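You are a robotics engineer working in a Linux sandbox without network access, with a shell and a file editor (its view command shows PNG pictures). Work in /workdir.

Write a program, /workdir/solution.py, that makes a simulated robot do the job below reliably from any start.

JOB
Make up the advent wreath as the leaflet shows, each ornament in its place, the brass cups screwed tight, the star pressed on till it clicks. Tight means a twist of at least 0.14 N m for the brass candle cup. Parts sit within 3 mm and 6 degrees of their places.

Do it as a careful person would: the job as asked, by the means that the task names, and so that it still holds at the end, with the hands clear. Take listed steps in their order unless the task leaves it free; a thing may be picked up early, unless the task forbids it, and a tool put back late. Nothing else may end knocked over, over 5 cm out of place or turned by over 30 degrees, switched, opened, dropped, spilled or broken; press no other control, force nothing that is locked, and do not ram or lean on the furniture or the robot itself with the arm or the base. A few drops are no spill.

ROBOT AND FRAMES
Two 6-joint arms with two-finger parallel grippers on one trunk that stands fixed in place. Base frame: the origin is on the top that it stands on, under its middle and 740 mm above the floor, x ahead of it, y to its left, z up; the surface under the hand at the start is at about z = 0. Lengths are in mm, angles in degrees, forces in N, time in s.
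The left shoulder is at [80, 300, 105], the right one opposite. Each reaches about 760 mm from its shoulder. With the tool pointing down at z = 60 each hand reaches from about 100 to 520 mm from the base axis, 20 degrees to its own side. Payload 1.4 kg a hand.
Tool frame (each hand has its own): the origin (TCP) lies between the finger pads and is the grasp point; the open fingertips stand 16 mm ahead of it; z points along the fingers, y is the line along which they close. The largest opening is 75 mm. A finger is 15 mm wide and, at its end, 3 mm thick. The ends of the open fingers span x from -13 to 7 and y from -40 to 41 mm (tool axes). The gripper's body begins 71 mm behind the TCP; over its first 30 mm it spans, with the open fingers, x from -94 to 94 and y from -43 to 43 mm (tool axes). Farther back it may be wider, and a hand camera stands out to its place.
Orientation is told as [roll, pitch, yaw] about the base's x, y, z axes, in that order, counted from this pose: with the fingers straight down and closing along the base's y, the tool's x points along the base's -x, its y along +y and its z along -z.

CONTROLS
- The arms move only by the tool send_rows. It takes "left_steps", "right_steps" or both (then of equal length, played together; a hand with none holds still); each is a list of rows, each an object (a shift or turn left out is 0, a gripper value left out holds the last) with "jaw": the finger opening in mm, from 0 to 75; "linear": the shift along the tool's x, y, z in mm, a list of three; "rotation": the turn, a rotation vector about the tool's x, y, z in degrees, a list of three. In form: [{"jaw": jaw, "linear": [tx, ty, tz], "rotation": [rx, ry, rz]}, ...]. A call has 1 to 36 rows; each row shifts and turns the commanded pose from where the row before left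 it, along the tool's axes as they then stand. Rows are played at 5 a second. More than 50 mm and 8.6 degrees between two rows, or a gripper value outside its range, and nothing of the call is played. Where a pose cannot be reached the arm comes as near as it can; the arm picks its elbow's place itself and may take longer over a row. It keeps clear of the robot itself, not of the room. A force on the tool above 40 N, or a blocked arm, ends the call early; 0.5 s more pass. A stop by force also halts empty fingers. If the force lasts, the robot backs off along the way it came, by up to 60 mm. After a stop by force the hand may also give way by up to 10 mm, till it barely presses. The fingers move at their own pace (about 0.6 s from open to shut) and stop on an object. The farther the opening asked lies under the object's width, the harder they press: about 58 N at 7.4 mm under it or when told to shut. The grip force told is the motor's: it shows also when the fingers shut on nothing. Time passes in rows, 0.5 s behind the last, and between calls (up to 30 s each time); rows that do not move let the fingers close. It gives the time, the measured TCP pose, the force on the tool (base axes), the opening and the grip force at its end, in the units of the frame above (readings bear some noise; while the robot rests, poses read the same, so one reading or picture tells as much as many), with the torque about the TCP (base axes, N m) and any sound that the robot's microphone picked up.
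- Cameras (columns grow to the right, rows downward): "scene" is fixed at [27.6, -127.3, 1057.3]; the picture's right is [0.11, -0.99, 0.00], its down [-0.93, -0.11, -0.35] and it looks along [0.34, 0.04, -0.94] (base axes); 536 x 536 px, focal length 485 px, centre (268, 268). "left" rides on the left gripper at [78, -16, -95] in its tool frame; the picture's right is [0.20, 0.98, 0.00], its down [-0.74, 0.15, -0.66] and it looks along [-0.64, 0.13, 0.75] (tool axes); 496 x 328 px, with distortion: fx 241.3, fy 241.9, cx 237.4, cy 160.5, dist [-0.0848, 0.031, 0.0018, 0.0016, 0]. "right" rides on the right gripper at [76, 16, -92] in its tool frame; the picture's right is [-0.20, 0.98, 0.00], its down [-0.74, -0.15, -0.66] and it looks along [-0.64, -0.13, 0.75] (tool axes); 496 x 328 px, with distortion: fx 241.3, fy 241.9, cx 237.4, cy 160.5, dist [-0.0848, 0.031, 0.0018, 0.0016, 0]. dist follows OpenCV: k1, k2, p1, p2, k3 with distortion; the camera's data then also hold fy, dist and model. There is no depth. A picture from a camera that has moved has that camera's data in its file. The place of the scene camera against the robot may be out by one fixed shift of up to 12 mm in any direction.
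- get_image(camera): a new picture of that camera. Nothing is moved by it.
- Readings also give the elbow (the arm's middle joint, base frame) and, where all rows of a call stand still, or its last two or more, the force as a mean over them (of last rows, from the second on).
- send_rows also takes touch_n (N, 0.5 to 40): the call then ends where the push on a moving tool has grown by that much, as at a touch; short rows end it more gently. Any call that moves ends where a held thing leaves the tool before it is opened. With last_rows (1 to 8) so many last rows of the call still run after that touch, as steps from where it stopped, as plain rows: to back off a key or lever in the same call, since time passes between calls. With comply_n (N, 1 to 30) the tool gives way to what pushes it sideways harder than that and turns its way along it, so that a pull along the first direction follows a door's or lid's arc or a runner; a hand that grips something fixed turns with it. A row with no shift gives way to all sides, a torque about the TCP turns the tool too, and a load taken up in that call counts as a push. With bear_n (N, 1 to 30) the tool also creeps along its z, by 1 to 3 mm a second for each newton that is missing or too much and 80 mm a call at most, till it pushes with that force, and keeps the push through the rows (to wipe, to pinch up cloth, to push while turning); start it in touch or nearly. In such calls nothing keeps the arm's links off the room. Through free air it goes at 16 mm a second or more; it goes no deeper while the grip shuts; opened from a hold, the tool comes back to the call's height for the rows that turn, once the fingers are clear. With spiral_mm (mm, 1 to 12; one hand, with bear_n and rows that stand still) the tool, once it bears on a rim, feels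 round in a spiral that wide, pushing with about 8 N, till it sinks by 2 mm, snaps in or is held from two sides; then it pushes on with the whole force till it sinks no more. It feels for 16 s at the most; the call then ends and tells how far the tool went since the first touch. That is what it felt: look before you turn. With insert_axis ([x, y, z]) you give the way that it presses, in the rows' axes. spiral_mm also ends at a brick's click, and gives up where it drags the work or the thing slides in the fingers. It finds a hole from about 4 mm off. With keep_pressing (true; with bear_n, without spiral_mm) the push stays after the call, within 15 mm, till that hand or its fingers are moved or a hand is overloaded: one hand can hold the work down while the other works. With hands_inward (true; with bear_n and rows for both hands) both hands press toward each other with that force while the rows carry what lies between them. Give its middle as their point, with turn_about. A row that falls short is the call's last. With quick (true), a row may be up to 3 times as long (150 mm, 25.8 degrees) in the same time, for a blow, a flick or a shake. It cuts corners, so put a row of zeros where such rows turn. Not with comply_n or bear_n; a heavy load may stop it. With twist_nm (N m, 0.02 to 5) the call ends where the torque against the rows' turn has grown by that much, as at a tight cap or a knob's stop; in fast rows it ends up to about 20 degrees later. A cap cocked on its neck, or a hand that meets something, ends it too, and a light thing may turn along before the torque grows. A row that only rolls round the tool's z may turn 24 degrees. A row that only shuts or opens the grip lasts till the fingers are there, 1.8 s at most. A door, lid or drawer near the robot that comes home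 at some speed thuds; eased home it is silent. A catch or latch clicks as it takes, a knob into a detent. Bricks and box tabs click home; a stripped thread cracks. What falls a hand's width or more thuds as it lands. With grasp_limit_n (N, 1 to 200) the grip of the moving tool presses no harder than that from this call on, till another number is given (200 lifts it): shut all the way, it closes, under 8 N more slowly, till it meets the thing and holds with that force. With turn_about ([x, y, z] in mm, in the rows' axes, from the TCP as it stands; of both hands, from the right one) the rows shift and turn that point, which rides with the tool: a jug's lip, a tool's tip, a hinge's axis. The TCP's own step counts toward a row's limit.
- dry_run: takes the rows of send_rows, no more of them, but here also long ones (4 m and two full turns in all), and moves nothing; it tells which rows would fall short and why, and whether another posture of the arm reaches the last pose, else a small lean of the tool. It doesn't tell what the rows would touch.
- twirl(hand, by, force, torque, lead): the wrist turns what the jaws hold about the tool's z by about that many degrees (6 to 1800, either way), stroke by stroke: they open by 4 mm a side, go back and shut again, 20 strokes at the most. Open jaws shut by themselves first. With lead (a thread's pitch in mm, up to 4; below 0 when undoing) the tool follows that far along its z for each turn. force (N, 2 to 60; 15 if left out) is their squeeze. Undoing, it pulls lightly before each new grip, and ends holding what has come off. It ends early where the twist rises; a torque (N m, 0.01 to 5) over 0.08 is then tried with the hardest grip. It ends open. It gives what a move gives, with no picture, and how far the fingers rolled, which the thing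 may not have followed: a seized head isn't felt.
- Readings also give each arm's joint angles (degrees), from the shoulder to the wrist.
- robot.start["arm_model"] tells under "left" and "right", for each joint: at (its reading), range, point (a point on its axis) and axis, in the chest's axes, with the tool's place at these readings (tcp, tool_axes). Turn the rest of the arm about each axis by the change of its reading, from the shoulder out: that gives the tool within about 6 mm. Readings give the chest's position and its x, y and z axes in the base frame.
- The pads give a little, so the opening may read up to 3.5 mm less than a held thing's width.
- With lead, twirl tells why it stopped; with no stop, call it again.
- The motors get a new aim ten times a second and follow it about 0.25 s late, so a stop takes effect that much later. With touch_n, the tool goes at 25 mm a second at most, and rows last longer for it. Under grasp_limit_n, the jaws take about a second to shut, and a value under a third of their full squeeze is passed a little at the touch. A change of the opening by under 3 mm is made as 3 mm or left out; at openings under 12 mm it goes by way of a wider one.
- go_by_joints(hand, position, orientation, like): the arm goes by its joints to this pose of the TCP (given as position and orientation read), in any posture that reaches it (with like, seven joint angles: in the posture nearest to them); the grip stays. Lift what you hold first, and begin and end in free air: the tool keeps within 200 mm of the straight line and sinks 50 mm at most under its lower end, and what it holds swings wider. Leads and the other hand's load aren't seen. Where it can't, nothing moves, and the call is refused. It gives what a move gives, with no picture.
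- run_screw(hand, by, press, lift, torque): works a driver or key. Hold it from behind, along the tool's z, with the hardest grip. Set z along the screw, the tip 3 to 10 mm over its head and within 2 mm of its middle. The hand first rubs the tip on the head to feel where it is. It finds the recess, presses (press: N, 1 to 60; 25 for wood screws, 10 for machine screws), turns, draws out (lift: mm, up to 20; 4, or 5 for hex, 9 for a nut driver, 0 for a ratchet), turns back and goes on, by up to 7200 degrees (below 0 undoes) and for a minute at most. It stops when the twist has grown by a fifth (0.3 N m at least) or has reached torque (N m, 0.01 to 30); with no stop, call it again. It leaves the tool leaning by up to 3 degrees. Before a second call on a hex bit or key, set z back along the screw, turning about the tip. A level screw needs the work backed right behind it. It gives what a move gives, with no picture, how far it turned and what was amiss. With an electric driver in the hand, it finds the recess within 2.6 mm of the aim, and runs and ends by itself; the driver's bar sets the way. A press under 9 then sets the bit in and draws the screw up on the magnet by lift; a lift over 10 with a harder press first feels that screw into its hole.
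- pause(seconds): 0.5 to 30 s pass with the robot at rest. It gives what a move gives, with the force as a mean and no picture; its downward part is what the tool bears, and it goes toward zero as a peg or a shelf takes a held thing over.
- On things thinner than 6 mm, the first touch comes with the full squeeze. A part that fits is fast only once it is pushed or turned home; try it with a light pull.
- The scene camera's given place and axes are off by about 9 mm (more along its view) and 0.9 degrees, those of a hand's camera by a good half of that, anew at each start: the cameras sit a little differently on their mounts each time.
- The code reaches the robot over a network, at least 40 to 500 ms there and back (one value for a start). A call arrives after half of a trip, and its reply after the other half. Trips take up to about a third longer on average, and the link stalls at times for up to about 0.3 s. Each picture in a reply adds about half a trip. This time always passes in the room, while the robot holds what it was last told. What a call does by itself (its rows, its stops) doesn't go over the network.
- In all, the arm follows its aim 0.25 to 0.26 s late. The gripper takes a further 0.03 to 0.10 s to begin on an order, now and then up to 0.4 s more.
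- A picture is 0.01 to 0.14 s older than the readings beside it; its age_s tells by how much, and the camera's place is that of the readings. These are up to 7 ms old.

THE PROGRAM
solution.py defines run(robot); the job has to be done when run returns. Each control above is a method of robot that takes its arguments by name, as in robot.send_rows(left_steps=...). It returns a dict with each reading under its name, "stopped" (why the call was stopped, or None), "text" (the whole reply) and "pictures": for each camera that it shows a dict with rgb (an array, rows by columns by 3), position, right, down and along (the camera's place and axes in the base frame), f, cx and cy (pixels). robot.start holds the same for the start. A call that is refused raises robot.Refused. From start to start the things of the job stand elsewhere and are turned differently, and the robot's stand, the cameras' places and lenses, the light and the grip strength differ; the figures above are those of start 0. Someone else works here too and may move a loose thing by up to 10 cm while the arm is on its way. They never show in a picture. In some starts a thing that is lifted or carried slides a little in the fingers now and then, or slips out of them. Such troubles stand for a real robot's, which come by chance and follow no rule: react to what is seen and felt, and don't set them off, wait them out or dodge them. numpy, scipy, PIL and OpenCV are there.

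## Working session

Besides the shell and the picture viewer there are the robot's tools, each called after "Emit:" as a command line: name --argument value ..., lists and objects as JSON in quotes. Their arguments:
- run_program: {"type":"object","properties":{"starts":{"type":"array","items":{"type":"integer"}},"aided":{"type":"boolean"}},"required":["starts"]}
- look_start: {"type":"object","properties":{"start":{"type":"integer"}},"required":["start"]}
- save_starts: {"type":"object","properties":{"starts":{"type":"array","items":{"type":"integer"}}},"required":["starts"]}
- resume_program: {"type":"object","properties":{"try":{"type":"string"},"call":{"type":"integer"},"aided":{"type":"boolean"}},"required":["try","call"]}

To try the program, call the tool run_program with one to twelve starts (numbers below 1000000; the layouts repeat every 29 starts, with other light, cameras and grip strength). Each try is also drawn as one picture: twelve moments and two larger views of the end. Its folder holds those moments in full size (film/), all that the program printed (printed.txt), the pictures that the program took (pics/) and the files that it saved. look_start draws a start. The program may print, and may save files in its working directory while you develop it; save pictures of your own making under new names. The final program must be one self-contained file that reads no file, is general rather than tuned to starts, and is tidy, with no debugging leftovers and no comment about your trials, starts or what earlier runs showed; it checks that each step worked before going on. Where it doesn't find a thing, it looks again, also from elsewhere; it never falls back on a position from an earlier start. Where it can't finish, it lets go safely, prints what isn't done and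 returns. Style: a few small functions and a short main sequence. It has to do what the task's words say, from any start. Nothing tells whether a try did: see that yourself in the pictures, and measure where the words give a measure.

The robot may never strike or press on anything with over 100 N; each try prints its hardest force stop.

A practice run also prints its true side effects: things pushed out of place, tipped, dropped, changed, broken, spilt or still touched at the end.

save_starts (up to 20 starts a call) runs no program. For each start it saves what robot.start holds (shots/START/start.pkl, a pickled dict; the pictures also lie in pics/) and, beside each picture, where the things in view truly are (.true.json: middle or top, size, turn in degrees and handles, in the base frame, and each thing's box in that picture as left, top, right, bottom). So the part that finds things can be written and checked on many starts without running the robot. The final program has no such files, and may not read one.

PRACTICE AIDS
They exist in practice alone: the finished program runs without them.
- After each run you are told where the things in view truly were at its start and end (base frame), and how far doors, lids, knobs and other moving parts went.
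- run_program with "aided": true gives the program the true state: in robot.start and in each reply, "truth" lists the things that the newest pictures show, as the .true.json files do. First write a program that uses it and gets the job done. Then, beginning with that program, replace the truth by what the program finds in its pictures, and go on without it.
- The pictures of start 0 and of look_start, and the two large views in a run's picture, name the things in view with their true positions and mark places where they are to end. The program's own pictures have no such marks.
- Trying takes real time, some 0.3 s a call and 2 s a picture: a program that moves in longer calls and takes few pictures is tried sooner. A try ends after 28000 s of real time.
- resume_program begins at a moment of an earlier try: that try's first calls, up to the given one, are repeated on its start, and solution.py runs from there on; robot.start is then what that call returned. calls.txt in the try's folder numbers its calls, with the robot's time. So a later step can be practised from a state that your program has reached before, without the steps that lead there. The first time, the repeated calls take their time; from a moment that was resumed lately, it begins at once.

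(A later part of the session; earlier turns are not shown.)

```bash
cd /workdir; wc -l src/*.py dev/*.py; cat src/a_geometry.py src/b_arm.py
```

```text
   199 src/a_geometry.py
   175 src/b_arm.py
   127 src/c_wreath.py
   284 src/d_shapes.py
   141 src/e_plan.py
   162 src/f_site.py
   188 src/g_find.py
   194 src/h_grasp.py
   389 src/i_job.py
    12 dev/an0.py
    38 dev/armlib.py
    71 dev/cal0.py
    41 dev/cal1.py
    25 dev/cal2.py
    35 dev/cal3.py
    39 dev/cal4.py
    16 dev/cal5.py
    13 dev/cal6.py
    22 dev/cal7.py
    47 dev/cal8.py
    16 dev/col0.py
     9 dev/cr1.py
    26 dev/crops.py
    20 dev/data.py
    38 dev/det.py
     5 dev/ed.py
    11 dev/edge0.py
   132 dev/exp.py
    21 dev/fing0.py
    27 dev/fit0.py
    21 dev/fr0.py
    11 dev/gam0.py
    13 dev/hm0.py
    66 dev/hook.py
    19 dev/jt0.py
     7 dev/jt1.py
    13 dev/jt2.py
    34 dev/kin.py
    11 dev/mk.py
    13 dev/mont.py
    18 dev/msk.py
    13 dev/offline.py
     3 dev/pics.py
    24 dev/plan0.py
    15 dev/plan1.py
    10 dev/plan2.py
    52 dev/shp.py
    17 dev/shp2.py
    28 dev/star0.py
    20 dev/stiff.py
    15 dev/t1.py
    13 dev/t2.py
     3 dev/t3.py
    15 dev/t4.py
    14 dev/tile.py
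    23 dev/tips0.py
  3014 total
"""Makes up the advent wreath of the leaflet: cups, fir and star, picks, candles.

Lengths are in mm and angles in degrees. A pose is a pair (position, rotation matrix).
"""
import cmath
import collections
import copy
import itertools

import cv2
import numpy as np
from scipy import ndimage
from scipy.sparse.csgraph import dijkstra
from scipy.spatial import KDTree
from scipy.spatial.transform import Rotation

UP = np.array([0., 0., 1.])
LEVEL = np.eye(3)
CHANCE = np.random.default_rng(0)


class Trouble(Exception):
    """A step did not work out; the caller may look again and retry."""


# ---------------------------------------------------------------- geometry

def unit(v):
    v = np.asarray(v, float)
    return v / np.maximum(np.linalg.norm(v, axis=-1, keepdims=True), 1e-9)


def norm(v):
    return np.linalg.norm(v, axis=-1)


def spin(axis, degrees):
    """Rotation about the x, y or z axis (0, 1, 2); an array of angles gives a stack."""
    a = np.radians(degrees)
    i, j = (axis + 1) % 3, (axis + 2) % 3
    R = np.zeros(np.shape(a) + (3, 3))
    R[..., axis, axis] = 1
    R[..., i, i] = R[..., j, j] = np.cos(a)
    R[..., j, i] = np.sin(a)
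    R[..., i, j] = -np.sin(a)
    return R


def turn(vector):
    return cv2.Rodrigues(np.radians(np.asarray(vector, float)))[0]


def turn_of(R):
    return Rotation.from_matrix(R).as_rotvec(degrees=True)


def angle(a, b):
    return np.degrees(np.arccos(np.clip(unit(a) @ unit(b), -1, 1)))


def bearing(v):
    return np.degrees(np.arctan2(v[..., 1], v[..., 0]))


def wrap(degrees, period=360):
    return (degrees + period / 2) % period - period / 2


def swing(a, b):
    """The smallest rotation that takes direction a to direction b."""
    return turn(unit(np.cross(a, b) + [1e-12, 0, 0]) * angle(a, b))


def compose(a, b):
    return a[0] + (a[1] @ np.asarray(b[0])[..., None])[..., 0], a[1] @ b[1]


def put(pose, points):
    return points @ pose[1].T + pose[0]


def inverse(a):
    return -a[1].T @ a[0], a[1].T


def shifted(pose, by):
    return pose[0] + by, pose[1]


def blend(a, b, share):
    return a[0] + (b[0] - a[0]) * share, a[1] @ turn(turn_of(a[1].T @ b[1]) * share)


def steps_between(a, b, shift, degrees):
    return int(np.ceil(max(norm(b[0] - a[0]) / shift, norm(turn_of(a[1].T @ b[1])) / degrees, 1)))


def tool_axes(yaw, lean=0., side=0.):
    """Fingers down, leaning forward (away from the hand's camera) by lean."""
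    return spin(2, yaw) @ spin(1, -lean) @ spin(0, side) @ np.diag([-1., 1., -1.])


# ---------------------------------------------------------------- kinematics

JOINT_LOW = np.array([-120., -80., 25., -88., -88., -118.])
JOINT_HIGH = np.array([120., 110., 170., 88., 88., 118.])
WRIST_TO_TCP = np.array([44., 0., 166.3])


def links(base, q):
    """Elbow, wrist hinge, wrist centre and tool pose for joint angles q (or a stack of them)."""
    q = np.asarray(q, float)
    R = base[1] @ spin(2, q[..., 0])
    shoulder = base[0] + R @ [20., 0., 0.]
    R = R @ spin(1, q[..., 1])
    elbow = shoulder + R @ [0., 0., 264.]
    R = R @ spin(1, q[..., 2])
    hinge = elbow + R @ [-60., 0., 245.]
    R = R @ spin(1, q[..., 3])
    wrist = hinge + R @ [0., 0., 74.]
    R = R @ spin(0, q[..., 4]) @ spin(2, q[..., 5])
    return elbow, hinge, wrist, (wrist + R @ WRIST_TO_TCP, R)


def forward(base, q):
    return links(base, q)[3]


def levers(q):
    """The lever, in metres, with which the hand's weight bends each joint."""
    elbow, hinge, wrist, (tcp, axes) = links((0 * UP, LEVEL), q)
    weight, across = tcp - axes @ [35., 0., 110.], spin(2, q[..., 0])
    roll_axes = (across @ spin(1, q[..., 1:4].sum(-1)))[..., 0], axes[..., 2]
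    joints = zip((0, 0, elbow, hinge, wrist, wrist), (UP, *[across[..., 1]] * 3, *roll_axes))
    return np.stack([(np.cross(UP, weight - at) * axis).sum(-1) for at, axis in joints], -1) / 1000


def backward(base, pose):
    """Joint angles for a tool pose (or a stack); beyond reach the elbow comes out straighter than it can be."""
    pose = compose(inverse(base), pose)
    w = pose[0] - pose[1] @ WRIST_TO_TCP
    yaw = bearing(w)
    M = spin(2, -yaw) @ pose[1]
    side = -np.degrees(np.arcsin(np.clip(M[..., 1, 2], -1, 1)))
    pitch = (np.degrees(np.arctan2(M[..., 0, 2], M[..., 2, 2])) + 30) % 360 - 30
    roll = bearing((spin(0, -side) @ spin(1, -pitch) @ M)[..., 0])
    out = norm(w[..., :2]) - 20 - 74 * np.sin(np.radians(pitch))
    high = w[..., 2] - 74 * np.cos(np.radians(pitch))
    upper, fore = 264., np.hypot(60, 245)
    bend = np.arccos(np.clip((out ** 2 + high ** 2 - upper ** 2 - fore ** 2) / (2 * upper * fore), -1, 1))
    shoulder = np.degrees(np.arctan2(out, high) - np.arctan2(fore * np.sin(bend), upper + fore * np.cos(bend)))
    elbow = np.degrees(bend + np.arctan2(60, 245))
    return np.stack([yaw, shoulder, elbow, pitch - shoulder - elbow, side, roll], -1)


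def joint_room(q):
    return np.minimum(q - JOINT_LOW, JOINT_HIGH - q).min(axis=-1)


# ---------------------------------------------------------------- pictures

class View:
    """A hand camera's picture with the camera's pose."""

    def __init__(self, picture, pose):
        self.rgb = np.asarray(picture["rgb"])
        self.pose, self.masks = pose, None
        self.focal = np.array([picture["f"], picture.get("fy", picture["f"])])
        self.middle = np.array([picture["cx"], picture["cy"]]) - 0.5
        self.dist = np.array(picture.get("dist", np.zeros(5)), float)

    def project(self, points, pose=None):
        eye, R = pose or self.pose
        local = (points - eye[..., None, :]) @ R if eye.ndim > 1 else (points - eye) @ R
        depth = np.maximum(local[..., 2], 1e-3)
        x, y = np.clip(local[..., 0] / depth, -2, 2), np.clip(local[..., 1] / depth, -2, 2)
        k1, k2, p1, p2, _ = self.dist
        r2 = x * x + y * y
        k = 1 + r2 * (k1 + r2 * k2)
        bent = [x * k + 2 * p1 * x * y + p2 * (r2 + 2 * x * x), y * k + p1 * (r2 + 2 * y * y) + 2 * p2 * x * y]
        return np.stack(bent, -1) * self.focal + self.middle

    def rays(self, pixels):
        flat = (np.asarray(pixels, float) - self.middle) / self.focal
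        flat = cv2.undistortPoints(flat.reshape(-1, 1, 2), np.eye(3), self.dist).reshape(-1, 2)
        return unit(np.c_[flat, np.ones(len(flat))]) @ self.pose[1].T

    def on_level(self, pixels, z):
        rays = self.rays(pixels)
        return self.pose[0] + rays * ((z - self.pose[0][2]) / np.minimum(rays[:, 2], -1e-3))[:, None]

    def shows(self, pixels, margin=0):
        size = np.array(self.rgb.shape[1::-1])
        return np.all((pixels >= margin) & (pixels <= size - 1 - margin), axis=-1)

    def sees(self, pixels, margin=0):
        """Which pixels lie in the picture and are not covered by the gripper."""
        column, row = np.moveaxis(np.clip(pixels.round().astype(int), 0, np.array(self.rgb.shape[1::-1]) - 1), -1, 0)
        return self.shows(pixels, margin) & (self.covered[row, column] == 0)
from a_geometry import *
from hook import say, keep  #DEV
# ---------------------------------------------------------------- the arms

DEAD_BAND = np.array([0.21, 0.48, 0.50, 0.35, 0.36, 0.31])   # command minus reading in a moving joint
BACKLASH = np.array([0.14, 0., 0., 0., 0.06, 0.06])          # reading minus true angle in a moving joint
STIFFNESS = np.radians([80., 80., 80., 10., 10., 10.])       # N m per degree
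HOME = np.array([0., -12., 88., 76., 0., 0.])
FINGER = np.array([(16.5, -3, 3), (-1, -16, 5), (-13, -25.5, 7.5), (-49, -55, 23), (-71, -76, 24)])   # z, front x, thickness


def nominal_mount(sign):
    along = unit([-0.643, 0.133 * sign, 0.754])
    right = unit(np.cross([0, 0, 1], along)) * -1
    return np.array([78., -16. * sign, -94.7]), np.c_[right, np.cross(along, right), along]


def hand_mask(view, mount, jaw):
    """Where the gripper covers its own camera's picture."""
    pieces = [list(itertools.product((-94, 8), (-50, 50), (-63, -90)))]
    pieces += [[(x, side * (jaw / 2 + y), z) for z, front, thick in ends for x in (front, 6.5) for y in (0, thick)]
               for side in (-1, 1) for ends in zip(FINGER, FINGER[1:])]
    mask = np.zeros(view.rgb.shape[:2], np.uint8)
    for corners in pieces:
        cv2.fillConvexPoly(mask, cv2.convexHull(view.project(np.array(corners), mount).round().astype(np.int32)), 1)
    return cv2.dilate(mask, np.ones((3, 3)))


class Arm:
    """One arm, moved in true poses: its readings are corrected by calibrated base, joint offsets and flex."""

    def __init__(self, robot, side):
        self.robot, self.side = robot, side
        self.sign = 1 if side == "left" else -1
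        self.base = self.read_base = np.array([60., 300. * self.sign, 105.]), LEVEL
        self.offsets, self.flex = np.zeros((2, 6))
        self.sag = np.zeros(6)
        self.lag = np.zeros(6)
        self.mount = nominal_mount(self.sign)
        self.tips = None
        self.load = self.grip = self.held = None   # the part in the hand, how it is gripped, its pose in the tool's frame
        self.sounds, self.free_height = "", 0.
        self.read_q = None
        self.take(robot.start)
        self.command = forward(self.read_base, self.read_q)

    def take(self, reply):
        roll, pitch, yaw = reply[self.side + "_orientation"]
        pose = np.array(reply[self.side + "_position"], float), tool_axes(yaw, -pitch, roll)
        q = backward(self.read_base, pose)
        if self.read_q is not None:
            self.lag = np.clip(self.lag + q - self.read_q, -BACKLASH, BACKLASH)
        self.read_q = q
        self.width = reply[self.side + "_grip_width"]
        self.twist = reply[self.side + "_ft_torque"][2]
        self.sounds += str(reply.get("heard") or "")
        self.reply = reply

    def error(self, q):
        return self.offsets + self.flex * levers(q)

    @property
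    def root(self):
        return self.base[0]

    @property
    def q(self):
        return self.read_q - self.lag + self.error(self.read_q)

    @property
    def pose(self):
        return forward(self.base, self.q)

    def joints(self, pose):
        return backward(self.base, pose)

    def room(self, q):
        """Degrees left to the nearest joint limit."""
        return np.minimum(joint_room(q - self.offsets), joint_room(q) + 2)

    def send(self, rows, **options):
        """Plays rows and keeps track of the commanded pose. Tells whether they ran to their end."""
        try:
            self.take(self.robot.send_rows(**{self.side + "_steps": rows}, **options))
        except self.robot.Refused as refusal:
            raise Trouble(f"the {self.side} arm refused: {refusal}")
        whole = not (self.reply["stopped"] or "out of reach" in self.reply["text"])
        for row in rows:
            self.command = compose(self.command, (row.get("linear", np.zeros(3)), turn(row.get("rotation", [0, 0, 0]))))
        if not whole or "bear_n" in options or "comply_n" in options:
            self.command = forward(self.read_base, self.read_q)
        return whole

    def rows(self, commands):
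        """Rows that take the command through these joint angles, rounded as the robot rounds them."""
        rows, command = [], self.command
        for pose in zip(*forward(self.read_base, np.array(commands))):
            for left in range(steps_between(command, pose, 48, 8.4), 0, -1):
                shift, rotation = compose(inverse(command), blend(command, pose, 1 / left))
                rows.append({"linear": shift.round(1).tolist(), "rotation": turn_of(rotation).round(2).tolist()})
                command = compose(command, (rows[-1]["linear"], turn(rows[-1]["rotation"])))
        return rows

    def follow(self, path, jaw=None, still=0, free=True, **options):
        """Runs through true joint angles, leading each joint by its friction's dead band."""
        path = np.vstack([self.q, path])
        slack, lag, commands = backward(self.read_base, self.command) - self.sag - self.read_q, self.lag, []
        for before, q in zip(path, path[1:]):
            slack = np.clip(slack + 4 * (q - before), -DEAD_BAND, DEAD_BAND)
            lag = np.clip(lag + 2 * (q - before), -BACKLASH, BACKLASH)
            commands.append(q - self.error(q - self.offsets) + lag + slack + self.sag)
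        rows = self.rows(commands) + [{}] * still
        if jaw is not None:
            rows[0]["jaw"] = float(jaw)
        if not all(self.send(rows[first:first + 36], **options) for first in range(0, len(rows), 36)):
            return False
        if free:
            self.sag += 0.25 * np.clip(path[-1] - self.q, -1.5, 1.5)
        return True

    def line(self, goal, step=20., start=None):
        """Joint angles along the straight way to a pose."""
        start = start or self.pose
        count = steps_between(start, goal, step, 6)
        return np.array([self.joints(blend(start, goal, i / count)) for i in range(1, count + 1)])

    def sweep(self, start, goal):
        """Joint angles along the even way between two postures, in steps that fit a row."""
        for count in itertools.count(1):
            path = np.linspace(start, goal, count + 1)
            places, turns = forward(self.base, path)
            cosine = (np.einsum("nij,nij->n", turns[1:], turns[:-1]) - 1) / 2
            if norm(np.diff(places, axis=0)).max() < 32 and cosine.min() > np.cos(np.radians(6.5)):
                return path[1:]

    def run_up(self, goal, rise=8.):
        """Joint angles that go up and come down to a pose with every joint sliding: small steps only stick."""
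        q = self.joints(goal)
        start = self.joints(shifted(goal, rise * UP)) + [0.4, 0, 0, 0, 0.6, 0.6]
        return np.vstack([self.sweep(self.q, start), np.linspace(start, q, 4)])

    def settle(self, goal, within=1., tries=3):
        for _ in range(tries):
            if norm((goal[0] - self.pose[0]) * [1, 1, 0.4]) < within:
                break
            self.run(self.run_up(goal))

    def move(self, goal, step=8., **options):
        """Moves straight."""
        path = self.line(goal, step)
        if self.room(path).min() < 0:
            raise Trouble(f"the {self.side} arm cannot reach there")
        self.run(path, **options)

    def run(self, path, **options):
        if not self.follow(path, **options):
            raise Trouble(f"the {self.side} arm did not arrive: {self.reply['stopped'] or 'out of reach'}")

    def push(self, pose, newtons):
        """Bears down at a pose, by aiming the soft joints past it."""
        q = self.joints(pose)
        sink = (pose[0][2] - forward(self.base, q + 0.01 * np.eye(6))[0][:, 2]) / 1000 / np.radians(0.01)
        self.follow(np.linspace(self.q, q + sink * newtons / STIFFNESS, 5)[1:], still=1, free=False)

    def set_jaw(self, width, force=None):
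        options = {"grasp_limit_n": force} if force else {}
        self.send([{"jaw": float(width)}, {}], **options)

    def look(self):
        picture = self.robot.get_image(camera=self.side)["pictures"][self.side]
        view = View(picture, compose(self.pose, self.mount))
        view.arm, view.joints, view.covered = self, self.read_q - self.lag, hand_mask(view, self.mount, self.width)
        view.width = self.width; keep(view, self.robot)  #DEV
        self.blind = view
        return view
```

```bash
cd /workdir; cat src/c_wreath.py src/d_shapes.py
```

```text
from b_arm import *
# ---------------------------------------------------------------- the wreath as a landmark

WREATH_TOP, WREATH_RADIUS, PITCH_RADIUS, STUD_HEIGHT = 34., 116., 74., 7.
IS_STUD = np.array([0, 1, 0, 1, 0, 1, 0, 1, 0])
SEATS = np.vstack([spin(2, 45. * np.arange(8)) @ [PITCH_RADIUS, 0, 0], [0, 0, 0]])   # 0 is opposite the bow
MARKS = SEATS + np.outer(IS_STUD, UP) * STUD_HEIGHT / 2
BOW = np.array([-122., 0., -12.])
FINGERTIPS = np.array([[4.3, -39., 15.1], [4.3, 39., 15.1]])   # apexes of the open fingers in the pictures
USUAL_FLEX = np.array([0, 0.6, 0.6, 2.5, 8, 0])   # degrees per metre of lever
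# How far an arm may differ from its drawing: joint offsets, flex, camera place and turn, base place and tilt.
SPREADS = np.r_[1, 1, 1.2, 3, 3, 3, 0.1, 0.6, 2, 2, 1.8, 3, 5, 5, 6, 0.4, 0.4, 0.4, 9, 4, 3, 0.4, 0.35]


def wreath_pose(x, y, yaw):
    return np.array([x, y, WREATH_TOP]), spin(2, yaw)


def find_marks(rgb):
    """Small dark holes and brass studs on a bright ground, as rows of column, row, brassiness."""
    blue = cv2.GaussianBlur(rgb[..., 2].astype(np.float32), (0, 0), 0.6)
    ground = cv2.morphologyEx(blue, cv2.MORPH_CLOSE, cv2.getStructuringElement(cv2.MORPH_ELLIPSE, (35, 35)))
    count, labels, stats, _ = cv2.connectedComponentsWithStats((blue < 0.6 * ground).astype(np.uint8))
    marks = []
    for i in range(1, count):
        x, y, w, h, area = stats[i]
        inside = min(x, y, rgb.shape[1] - x - w, rgb.shape[0] - y - h) >= 4
        if not (inside and 6 <= area <= 900 and area > 0.5 * w * h and max(w, h) < 4.5 * min(w, h)):
            continue
        box = np.s_[y - 4:y + h + 4, x - 4:x + w + 4]
        spot = labels[box] == i
        near = ndimage.binary_dilation(spot, iterations=2)
        ring = ndimage.binary_dilation(spot, iterations=4) & ~near
        dim, bright = np.percentile(blue[box][ring], [5, 50])
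        if dim < 0.75 * bright or bright < 70:
            continue
        weight = np.clip((0.9 * bright - blue[box]) / max(0.9 * bright - np.median(blue[box][spot]), 1), 0, 1) * near
        weight[ndimage.binary_erosion(ndimage.binary_fill_holes(spot))] = 1
        row, column = ndimage.center_of_mass(weight + 1e-6 * spot)
        tint = rgb[box][spot].mean(0) / rgb[box][ring].mean(0)
        marks.append((column + x - 4, row + y - 4, np.clip(tint[0] / tint[2] - 1, 0, 0.6)))
    return np.array(marks, float).reshape(-1, 3)


def match_marks(view, yaw, leeway):
    """Finds the pattern of holes and studs anywhere in a view. Gives its rough x, y and yaw, or None."""
    marks = find_marks(view.rgb)
    points = view.on_level(marks[:, :2], WREATH_TOP + 1) if len(marks) else np.zeros((0, 3))
    near = norm(points - view.pose[0]) < 600
    marks, seen = marks[near], points[near, 0] + 1j * points[near, 1]
    model = (MARKS[:, 0] + 1j * MARKS[:, 1]) * np.exp(1j * np.radians(yaw))
    best, found = 5.4, None
    for (i, j), (a, b) in itertools.product(itertools.combinations(range(len(seen)), 2), itertools.permutations(range(9), 2)):
        factor = (model[a] - model[b]) / (seen[i] - seen[j])
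        if not (0.7 < abs(factor) < 1.4 and abs(cmath.phase(factor)) <= np.radians(leeway)):
            continue
        miss = abs(((seen - seen[i]) * factor + model[a])[:, None] - model)
        ids = np.flatnonzero(miss.min(0) < 14)
        matched = marks[miss.argmin(0)[ids]]
        score = (1 - (miss.min(0)[ids] / 14) ** 2).sum() + 2 * (matched[:, 2] - matched[:, 2].mean()) @ IS_STUD[ids]
        if score > best and len(ids) > 4:
            middle = seen[i] - model[a] / factor
            best, found = score, (middle.real, middle.imag, yaw - np.angle(factor, deg=True))
            view.marks = ids, matched[:, :2]
    return found


def find_fingertips(views):
    """Pixels of the two open fingertips, from the dark shape that all views share."""
    grey = np.percentile([cv2.cvtColor(v.rgb, cv2.COLOR_RGB2GRAY) for v in views], 80, axis=0).astype(np.float32)
    view, mount = views[0], views[0].arm.mount
    pixels = view.project(FINGERTIPS, mount)
    tips = []
    for (u, v), ahead in zip(pixels.astype(int), unit(view.project(FINGERTIPS + UP, mount) - pixels)):
        patch = cv2.resize(grey[v - 32:v + 40, u - 36:u + 36], None, fx=4, fy=4, interpolation=cv2.INTER_CUBIC)
        labels, _ = ndimage.label(patch < np.percentile(patch, [4, 70]).mean())
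        finger = np.argwhere(labels == np.bincount(labels[-1], minlength=2)[1:].argmax() + 1)[:, ::-1]
        finger = (finger + 0.5) / 4 - 0.5 + [u - 36, v - 32]
        tips.append(finger[finger @ ahead > (finger @ ahead).max() - 3].mean(0))
    return np.array(tips)


def calibrate(arms, views, guess):
    """Fits the arms' bases, joint offsets, flex and camera mounts, and the wreath, to the marks seen. Gives x, y, yaw."""
    seen, weights = np.zeros((len(views), 9, 2)), np.zeros((len(views), 9, 1))
    for i, (ids, pixels) in enumerate(view.marks for view in views):
        seen[i, ids], weights[i, ids] = pixels, 1 / 0.25
    joints = np.array([view.joints for view in views])
    bends = levers(joints)
    groups = [[i for i, view in enumerate(views) if view.arm is arm] for arm in arms]
    cuts = [3, 3 + len(SPREADS) * len(arms)]

    def model(arm, own):
        place, axes = nominal_mount(arm.sign)
        base = arm.read_base[0] + own[18:21], turn([own[21] + 0.28 * arm.sign, own[22] - 0.87, 0])
        return own[:6], own[6:12] + USUAL_FLEX, (place + own[12:15], turn(own[15:18]) @ axes), base

    def misses(x):
        wreath, owns, play = (a.reshape(-1, n) for a, n in zip(np.split(x, cuts), (3, len(SPREADS), 3)))
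        points = put(wreath_pose(*wreath[0]), MARKS)
        out = [play / 0.6, owns / SPREADS]
        for arm, own, group in zip(arms, owns, groups):
            offsets, flex, mount, base = model(arm, own)
            cameras = shifted(compose(forward(base, (joints + offsets + flex * bends)[group]), mount), play[group])
            out.append((views[group[0]].project(points, cameras) - seen[group]) * weights[group])
            if arm.tips is not None:
                out.append((views[group[0]].project(FINGERTIPS, mount) - arm.tips) / 0.5)
        return np.concatenate([part.ravel() for part in out])

    x = np.r_[guess, np.zeros(len(SPREADS) * len(arms) + 3 * len(views))]
    for slack in (99, 99, 30, 10, 4, 3, 3, 3):
        now = misses(x)
        trust = 1 / np.hypot(1, now / slack)
        slopes = np.stack([misses(x + step) - now for step in np.eye(len(x)) * 0.001], 1) * trust[:, None] / 0.001
        x -= np.linalg.solve(slopes.T @ slopes + 1e-6 * np.eye(len(x)), slopes.T @ (now * trust))
    for arm, own in zip(arms, x[3:cuts[1]].reshape(len(arms), -1)):
        arm.offsets, arm.flex, arm.mount, arm.base = model(arm, own)
    for view in views:
        view.pose = compose(forward(view.arm.base, view.joints + view.arm.error(view.joints)), view.arm.mount)
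    calibrate.rms = np.sqrt(np.mean(misses(x) ** 2))  #DEV
    return x[:3]


def viewing_pose(arm, target, yaw, lean, side, distance):
    """The tool pose (or a stack) that shows a point in the part of the picture clear of the fingers."""
    sight = np.multiply.outer(distance, unit([-0.42, 0.1 * arm.sign, 0.9]))
    return compose((target, tool_axes(yaw, lean, side)), (-sight - arm.mount[0], LEVEL))
from c_wreath import *
# ---------------------------------------------------------------- shapes and colours of the parts


def lathe(*rings):
    """Corner points of a convex body of revolution, from (height, radius) pairs."""
    around = spin(2, np.arange(0, 360, 15.))[:, :, 0]
    return np.vstack([around * radius + height * UP for height, radius in rings])


def ball(height, radius):
    return lathe(*[(height + radius * np.sin(a), radius * np.cos(a)) for a in np.radians(np.arange(-90, 91, 15))])


def block(x, y, z):
    return np.array(list(itertools.product(x, y, z)), float)


def star_points(height, outer, inner, half):
    """The five arms of the star, which stands in the x-z plane."""
    outline = [spin(1, 36. * k) @ (UP * (inner if k % 2 else outer)) + height * UP for k in range(10)]
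    arms = [[outline[k - 1], outline[k], outline[k + 1], outline[(k + 5) % 10]] for k in range(0, 10, 2)]
    return [np.vstack([np.array(arm) + [0, y, 0] for y in (-half, half)]) for arm in arms]


STEM = [("wood", lathe((0, 3), (1, 4), (17.6, 4)), 0), ("green", lathe((17.6, 8), (25.6, 8)), 0)]
# Each part is a list of convex pieces: colour, corner points above the part's foot, roughness.
SHAPES = {
    "cup": [("gold", lathe((0, 12), (9, 12)), 0), ("gold", lathe((9, 19), (10.2, 19)), 0),
            ("gold", lathe((10.2, 13.5), (29.7, 13.3), (30, 13)), 0)],
    "candle": [("red", lathe((0, 10.5), (92, 10.5), (101, 1)), 0)],
    "fir": [("wood", lathe((0, 4.5), (1, 5.5), (17.6, 5.5)), 0), ("wood", lathe((17.6, 10.7), (28, 10.7)), 0),
            ("green", lathe((28.2, 22), (30.2, 23), (48, 12.6)), 0), ("green", lathe((48, 17.8), (50, 17.8), (67.5, 9.9)), 0),
            ("green", lathe((67.5, 12.8), (69.5, 12.8), (87.3, 6.9)), 0), ("green", lathe((87.3, 7.9), (106, 6.5)), 0),
            ("wood", lathe((106, 2.5), (113, 2.5), (114, 1.5)), 0)],
    "star": [("gold", lathe((0, 7), (10, 7)), 0)] + [("gold", arm, 0) for arm in star_points(18, 17.5, 8.5, 4)],
    "blue": STEM + [("blue", ball(41, 15), 0)],
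    "gold": STEM + [("gold", ball(41, 15), 0)],
    "cone": STEM + [("cone", lathe((25, 9), (29, 14), (37, 16), (46, 14)), 1.2), ("snow", lathe((46, 14), (55, 10), (61, 5)), 0)],
    "rose": STEM + [("pink", lathe((26, 8), (33, 13.5), (41, 17.5), (45, 15), (48, 8)), 2)],
    "candle board": [("grey", block((-85, 85), (-110, 110), (0, 8)), 0), ("grey", block((16, 64), (-100, 100), (8, 26)), 0)],
    "trimmings board": [("grey", block((-85, 85), (-110, 110), (0, 8)), 0), ("grey", block((-56, -24), (-100, 100), (8, 26)), 0),
                        ("grey", block((19, 61), (19, 61), (8, 26)), 0), ("grey", block((38, 42), (-42, -38), (8, 15)), 0)],
}
BOARD_HOLES = {"candle board": block([40], (-75, -25, 25, 75), [26]),
               "trimmings board": np.vstack([block([-40], (-75, -25, 25, 75), [26]), [40, 40, 26]])}
REACHES = (8, 6, 4, 3, 2, 1.5, 1.5)   # how far from a silhouette its edges are sought, round by round
# How many there are; main colour; height of the middle; the tilts at which it can rest, and those at which it rests safely.
Kind = collections.namedtuple("Kind", "count colour core tilts stable")
KINDS = {
    "cup": Kind(4, "gold", 15, (0, 30, 52, 106, 180), (0, 106)),
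    "candle": Kind(4, "red", 50, (0, 90), (0, 90)),
    "fir": Kind(1, "green", 50, (0, 103), (103,)),
    "star": Kind(1, "gold", 17, (0, 97), (97,)),
    "blue": Kind(1, "blue", 41, (0, 73), (73,)),
    "gold": Kind(1, "gold", 41, (0, 73), (73,)),
    "cone": Kind(1, "cone", 38, (0, 73), (73,)),
    "rose": Kind(1, "pink", 39, (0, 73), (73,)),
}


class Part:
    """A thing of the job. Its pose is that of its foot; below floor it is sunk in a hole."""

    def __init__(self, kind, pose, floor=-99.):
        self.kind, self.pose, self.floor = kind, pose, floor
        self.shape = SHAPES[kind]
        self.score = 1.   # how well it explained the pictures in which it was found
        self.seat, self.fast = None, False   # its seat on the wreath; whether it is screwed or pressed tight there

    @property
    def core(self):
        return put(self.pose, KINDS[self.kind].core * UP)

    @property
    def tilt(self):
        return angle(self.pose[1][:, 2], UP)

    def at(self, pose):
        return Part(self.kind, pose, self.floor)


def grown(mask, by):
    return cv2.dilate(mask.astype(np.uint8), cv2.getStructuringElement(cv2.MORPH_ELLIPSE, (2 * by + 1,) * 2)) > 0


def cone_mask(brown, dark):
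    """The pine cone shows as brown specks among dark and white ones: this gives their hull."""
    mask = np.zeros(brown.shape, np.uint8)
    groups, _ = ndimage.label(grown(brown, 3))
    for i, box in enumerate(ndimage.find_objects(groups), 1):
        specks = (groups[box] == i) & brown[box]
        if specks.sum() >= 12 and max(specks.shape) < 140:
            near = grown((groups == i) & brown, max(specks.shape) // 4 + 2)
            cv2.fillConvexPoly(mask, cv2.convexHull(cv2.findNonZero((near & (dark | brown)).astype(np.uint8))), 1)
    return mask > 0


def colour_masks(view):
    """Where each of the parts' colours shows in a view; "plain" is where bright ground shows."""
    if view.masks is None:
        rgb = view.rgb.astype(np.float32)
        high, low = rgb.max(2), rgb.min(2)
        greys = rgb[(high - low < 0.22 * high) & (high > 90) & (high < 250)]
        view.balance = np.float32(0.6 / (np.median(greys, axis=0) if len(greys) else np.full(3, 150)))
        hue, sat, val = cv2.split(cv2.cvtColor(cv2.GaussianBlur(rgb * view.balance, (0, 0), 0.6), cv2.COLOR_RGB2HSV))
        hue = wrap(hue - 120) + 120
        warm = (hue > 17) & (hue < 58)
        brass = grown(ndimage.binary_opening(warm & (sat > 0.52) & (val > 0.24), iterations=1), 12)
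        view.masks = masks = {
            "gold": brass & warm & ((sat > 0.52) & (val > 0.05) | (val > 0.88) & (sat > 0.2)),
            "red": (hue > -12) & (hue < 8) & (sat > 0.4) & (val > 0.12),
            "pink": (hue > -35) & (hue < -4) & (sat > 0.22) & (sat < 0.62) & (val > 0.1),
            "blue": (hue > 205) & (hue < 245) & (sat > 0.42) & (val > 0.15),
            "green": (hue > 95) & (hue < 170) & (sat > 0.25) & (val > 0.06),
        }
        coloured = grown(ndimage.binary_opening(np.any(list(masks.values()), axis=0)), 2)
        free = ~coloured & (view.covered == 0)
        masks["cone"] = cone_mask(free & (hue > -5) & (hue < 42) & (sat > 0.2) & (val < 0.25), free & (val < 0.3))
        masks["wood"] = warm & (sat > 0.2) & (sat < 0.62) & (val > 0.15)
        masks["plain"] = ~np.any(list(masks.values()), axis=0) & (val > 0.3)
    return view.masks


def hulls(view, part):
    """For each piece above the floor: colour, roughness, and its outline's corners in the room and in the picture."""
    for colour, points, rough in part.shape:
        points = put(part.pose, points)
        if points[:, 2].max() > part.floor + 1:
            points[:, 2] = np.maximum(points[:, 2], part.floor)
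            pixels = view.project(points)
            corners = cv2.convexHull(pixels.astype(np.float32), returnPoints=False)[:, 0]
            yield colour, rough, points[corners], pixels[corners]


def paint(canvas, pixels, value=1):
    cv2.fillConvexPoly(canvas, (pixels * 8).round().astype(np.int32), value, cv2.LINE_8, 3)


def scale_at(view, point):
    return view.focal[0] / max((point - view.pose[0]) @ view.pose[1][:, 2], 30)


def unhidden(view, part, others):
    """The view, with what other parts hide of this part or blur with it counted as covered."""
    colour_masks(view)
    hidden = np.zeros_like(view.covered)
    sight = part.core - view.pose[0]
    for other in others:
        if other is not part and angle(other.core - view.pose[0], sight) < 45:
            nearer = norm((other.core - view.pose[0])[:2]) < norm(sight[:2]) + 15
            for colour, _, _, pixels in hulls(view, other):
                if nearer or colour == KINDS[part.kind].colour:
                    paint(hidden, pixels)
    view = copy.copy(view)
    view.covered = view.covered | grown(hidden, 2)
    return view


def outward(pixels):
    sides = np.roll(pixels, -1, axis=0) - pixels
    return unit(np.c_[sides[:, 1], -sides[:, 0]]), norm(sides)


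def outline(view, part):
    """Evenly spread points of each piece's silhouette: colour, roughness, points, pixels and outward normals."""
    pieces = list(hulls(view, part))
    sides = [outward(piece[3]) for piece in pieces]
    for i, ((colour, rough, points, _), (normals, lengths)) in enumerate(zip(pieces, sides)):
        ends = np.cumsum(lengths)
        along = np.linspace(0, ends[-1], int(np.clip(ends[-1] / 1.5, 8, 150)), endpoint=False)
        side = np.minimum(np.searchsorted(ends, along, side="right"), len(ends) - 1)
        share = (1 - (ends[side] - along) / np.maximum(lengths[side], 1e-6))[:, None]
        spots = points[side] * (1 - share) + np.roll(points, -1, axis=0)[side] * share
        at = view.project(spots)
        free = view.sees(at, 4) & (spots[:, 2] > part.floor + 1.5)
        for j, (other, (other_normals, _)) in enumerate(zip(pieces, sides)):
            if j != i:
                free &= ((at + normals[side]) @ other_normals.T - (other[3] * other_normals).sum(1)).max(1) > 0.5
        if free.any() and colour != "snow":
            yield colour, rough, spots[free], at[free], normals[side][free]


def sample(image, pixels):
    pixels = pixels.astype(np.float32)
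    return cv2.remap(image, pixels[..., 0], pixels[..., 1], cv2.INTER_LINEAR, borderMode=cv2.BORDER_REPLICATE)


def find_edges(view, colour, pixels, normals, reach):
    """How far along each normal the colour ends, to a fraction of a pixel; NaN where it is not seen to."""
    steps = np.arange(-reach - 2, reach + 2.1, 1.)
    inside = sample(colour_masks(view)[colour].view(np.uint8), pixels[:, None] + normals[:, None] * steps[:, None]) > 0
    ends = inside[:, :-3] & inside[:, 1:-2] & ~inside[:, 2:-1] & ~inside[:, 3:]
    places = steps[1:-2] + 0.5
    shift = places[np.where(ends, abs(places), 99).argmin(1)]
    line = pixels[:, None] + normals[:, None] * (shift[:, None] + np.arange(-2.75, 3, 0.5))[..., None]
    good = ends.any(1) & view.sees(line[:, 2:-2], 1).all(1)
    if colour != "cone":
        colours = (sample(view.rgb, line) * view.balance) ** 2.2
        contrast = colours[:, :2].mean(1) - colours[:, -2:].mean(1)
        share = np.einsum("nkc,nc->nk", colours - colours[:, -2:].mean(1, keepdims=True), contrast)
        share = np.clip((share / np.maximum(norm(contrast) ** 2, 1e-6)[:, None] - 0.5) * 1.6 + 0.5, 0, 1)
        good &= norm(contrast) > 0.01
        shift += share.sum(1) * 0.5 - 3
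    return np.where(good, shift, np.nan)


def edge_points(view, part, reach):
    """Silhouette points with the edges found within reach (mm) of them: points, pixels, normals, spreads."""
    found = [np.zeros((0, 8))]
    scale = scale_at(view, part.core)
    for colour, rough, points, pixels, normals in outline(view, part):
        shift = find_edges(view, colour, pixels, normals, max(2, round(max(reach, 2 * rough) * scale)))
        spread = np.full(len(points), 0.7 + 3 * rough * scale)
        found.append(np.c_[points, pixels + normals * shift[:, None], normals, spread][~np.isnan(shift)])
    return np.split(np.vstack(found), [3, 5, 7], axis=1)


def edge_misses(view, part, reach):
    """A function that tells how badly the part's silhouette lies on the edges, for a motion of part or camera."""
    points, pixels, normals, spread = edge_points(view, part, reach)
    points, slack = put(inverse(part.pose), points), max(reach * scale_at(view, part.core), 2)

    def gaps(pose, camera):
        return ((view.project(put(pose, points), camera) - pixels) * normals).sum(1)

    weights = min(1, 3 / slack) / np.hypot(spread[:, 0], gaps(part.pose, view.pose) * 2 / slack)
    return lambda pose=part.pose, camera=view.pose: without_bloom(gaps(pose, camera), weights)


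def refine(misses, poses, pivots):
    """One Gauss-Newton step on some poses, each turning about its pivot; misses(*poses) gives the residuals."""
    def moved(steps):
        return [compose((pivot + step[:3], turn(step[3:])), shifted(pose, -pivot))
                for pose, pivot, step in zip(poses, pivots, steps.reshape(-1, 6))]

    now, steps = misses(*poses), np.eye(6 * len(poses))
    slopes = np.stack([(misses(*moved(step)) - now) / 0.01 for step in steps * 0.01], 1)
    return moved(-np.linalg.solve(slopes.T @ slopes + 1e-3 * steps, slopes.T @ now))


def fit_part(views, part, prior, reaches=REACHES):
    """The part, moved until its silhouette lies on the edges in the views."""
    for reach in reaches:
        edges = [edge_misses(view, part, reach) for view in views]
        part = part.at(*refine(lambda at: np.concatenate([prior(at)] + [misses(at) for misses in edges]), [part.pose], [part.core]))
    return part


def without_bloom(gaps, weights, bloom=0.25):
    """Weighted gaps, less the share that an outline seen a little too fat or thin accounts for."""
    total = weights @ weights + 1e-9
    return weights * (gaps - (1 - 1 / np.sqrt(1 + total * bloom ** 2)) * (weights ** 2 @ gaps) / total)


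def near_pose(pose, shift, tilt, twist=30., about=0.):
    """A prior that holds a pose near this one, at a point of its axis; shift may differ by axis."""
    def prior(at):
        return np.r_[(put(at, about * UP) - put(pose, about * UP)) / shift, turn_of(pose[1].T @ at[1]) / [tilt, tilt, twist]]
    return prior


def likeness(views, part):
    """From 0 to 1, how well the part at its pose explains the colours there and next to it."""
    right = wrong = 0.
    shown = []
    for view in views:
        masks, scale = colour_masks(view), scale_at(view, part.core)
        pieces = list(hulls(view, part))
        rim = int(5 * scale) + 1
        corners = np.vstack([piece[3] for piece in pieces])
        low = np.clip(corners.min(0).astype(int) - rim, 0, view.rgb.shape[1::-1])
        high = np.clip(corners.max(0).astype(int) + rim + 2, 0, view.rgb.shape[1::-1])
        if (high > low).all():
            box = np.s_[low[1]:high[1], low[0]:high[0]]
            body, free = np.zeros((high - low)[::-1], np.uint8), view.covered[box] == 0
            for piece in pieces:
                paint(body, piece[3] - low, 1 + (piece[0] == "snow"))
            own, inside, free = masks[KINDS[part.kind].colour][box] & free, body > 0, free & (body < 2)
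            fitting = np.any([masks[colour][box] for colour in {piece[0] for piece in pieces} - {"snow"}], axis=0)
            right += (inside & fitting & free).sum() / scale
            wrong += ((inside & masks["plain"][box] & free).sum() + (own & grown(body, rim) & ~inside).sum()) / scale
            shown.append((inside & own).sum() / max(inside.sum(), 1))
    return right / (right + wrong + 1) * min(1, sum(shown) / min(len(views), 2.5) / 0.45) if shown else 0.
```

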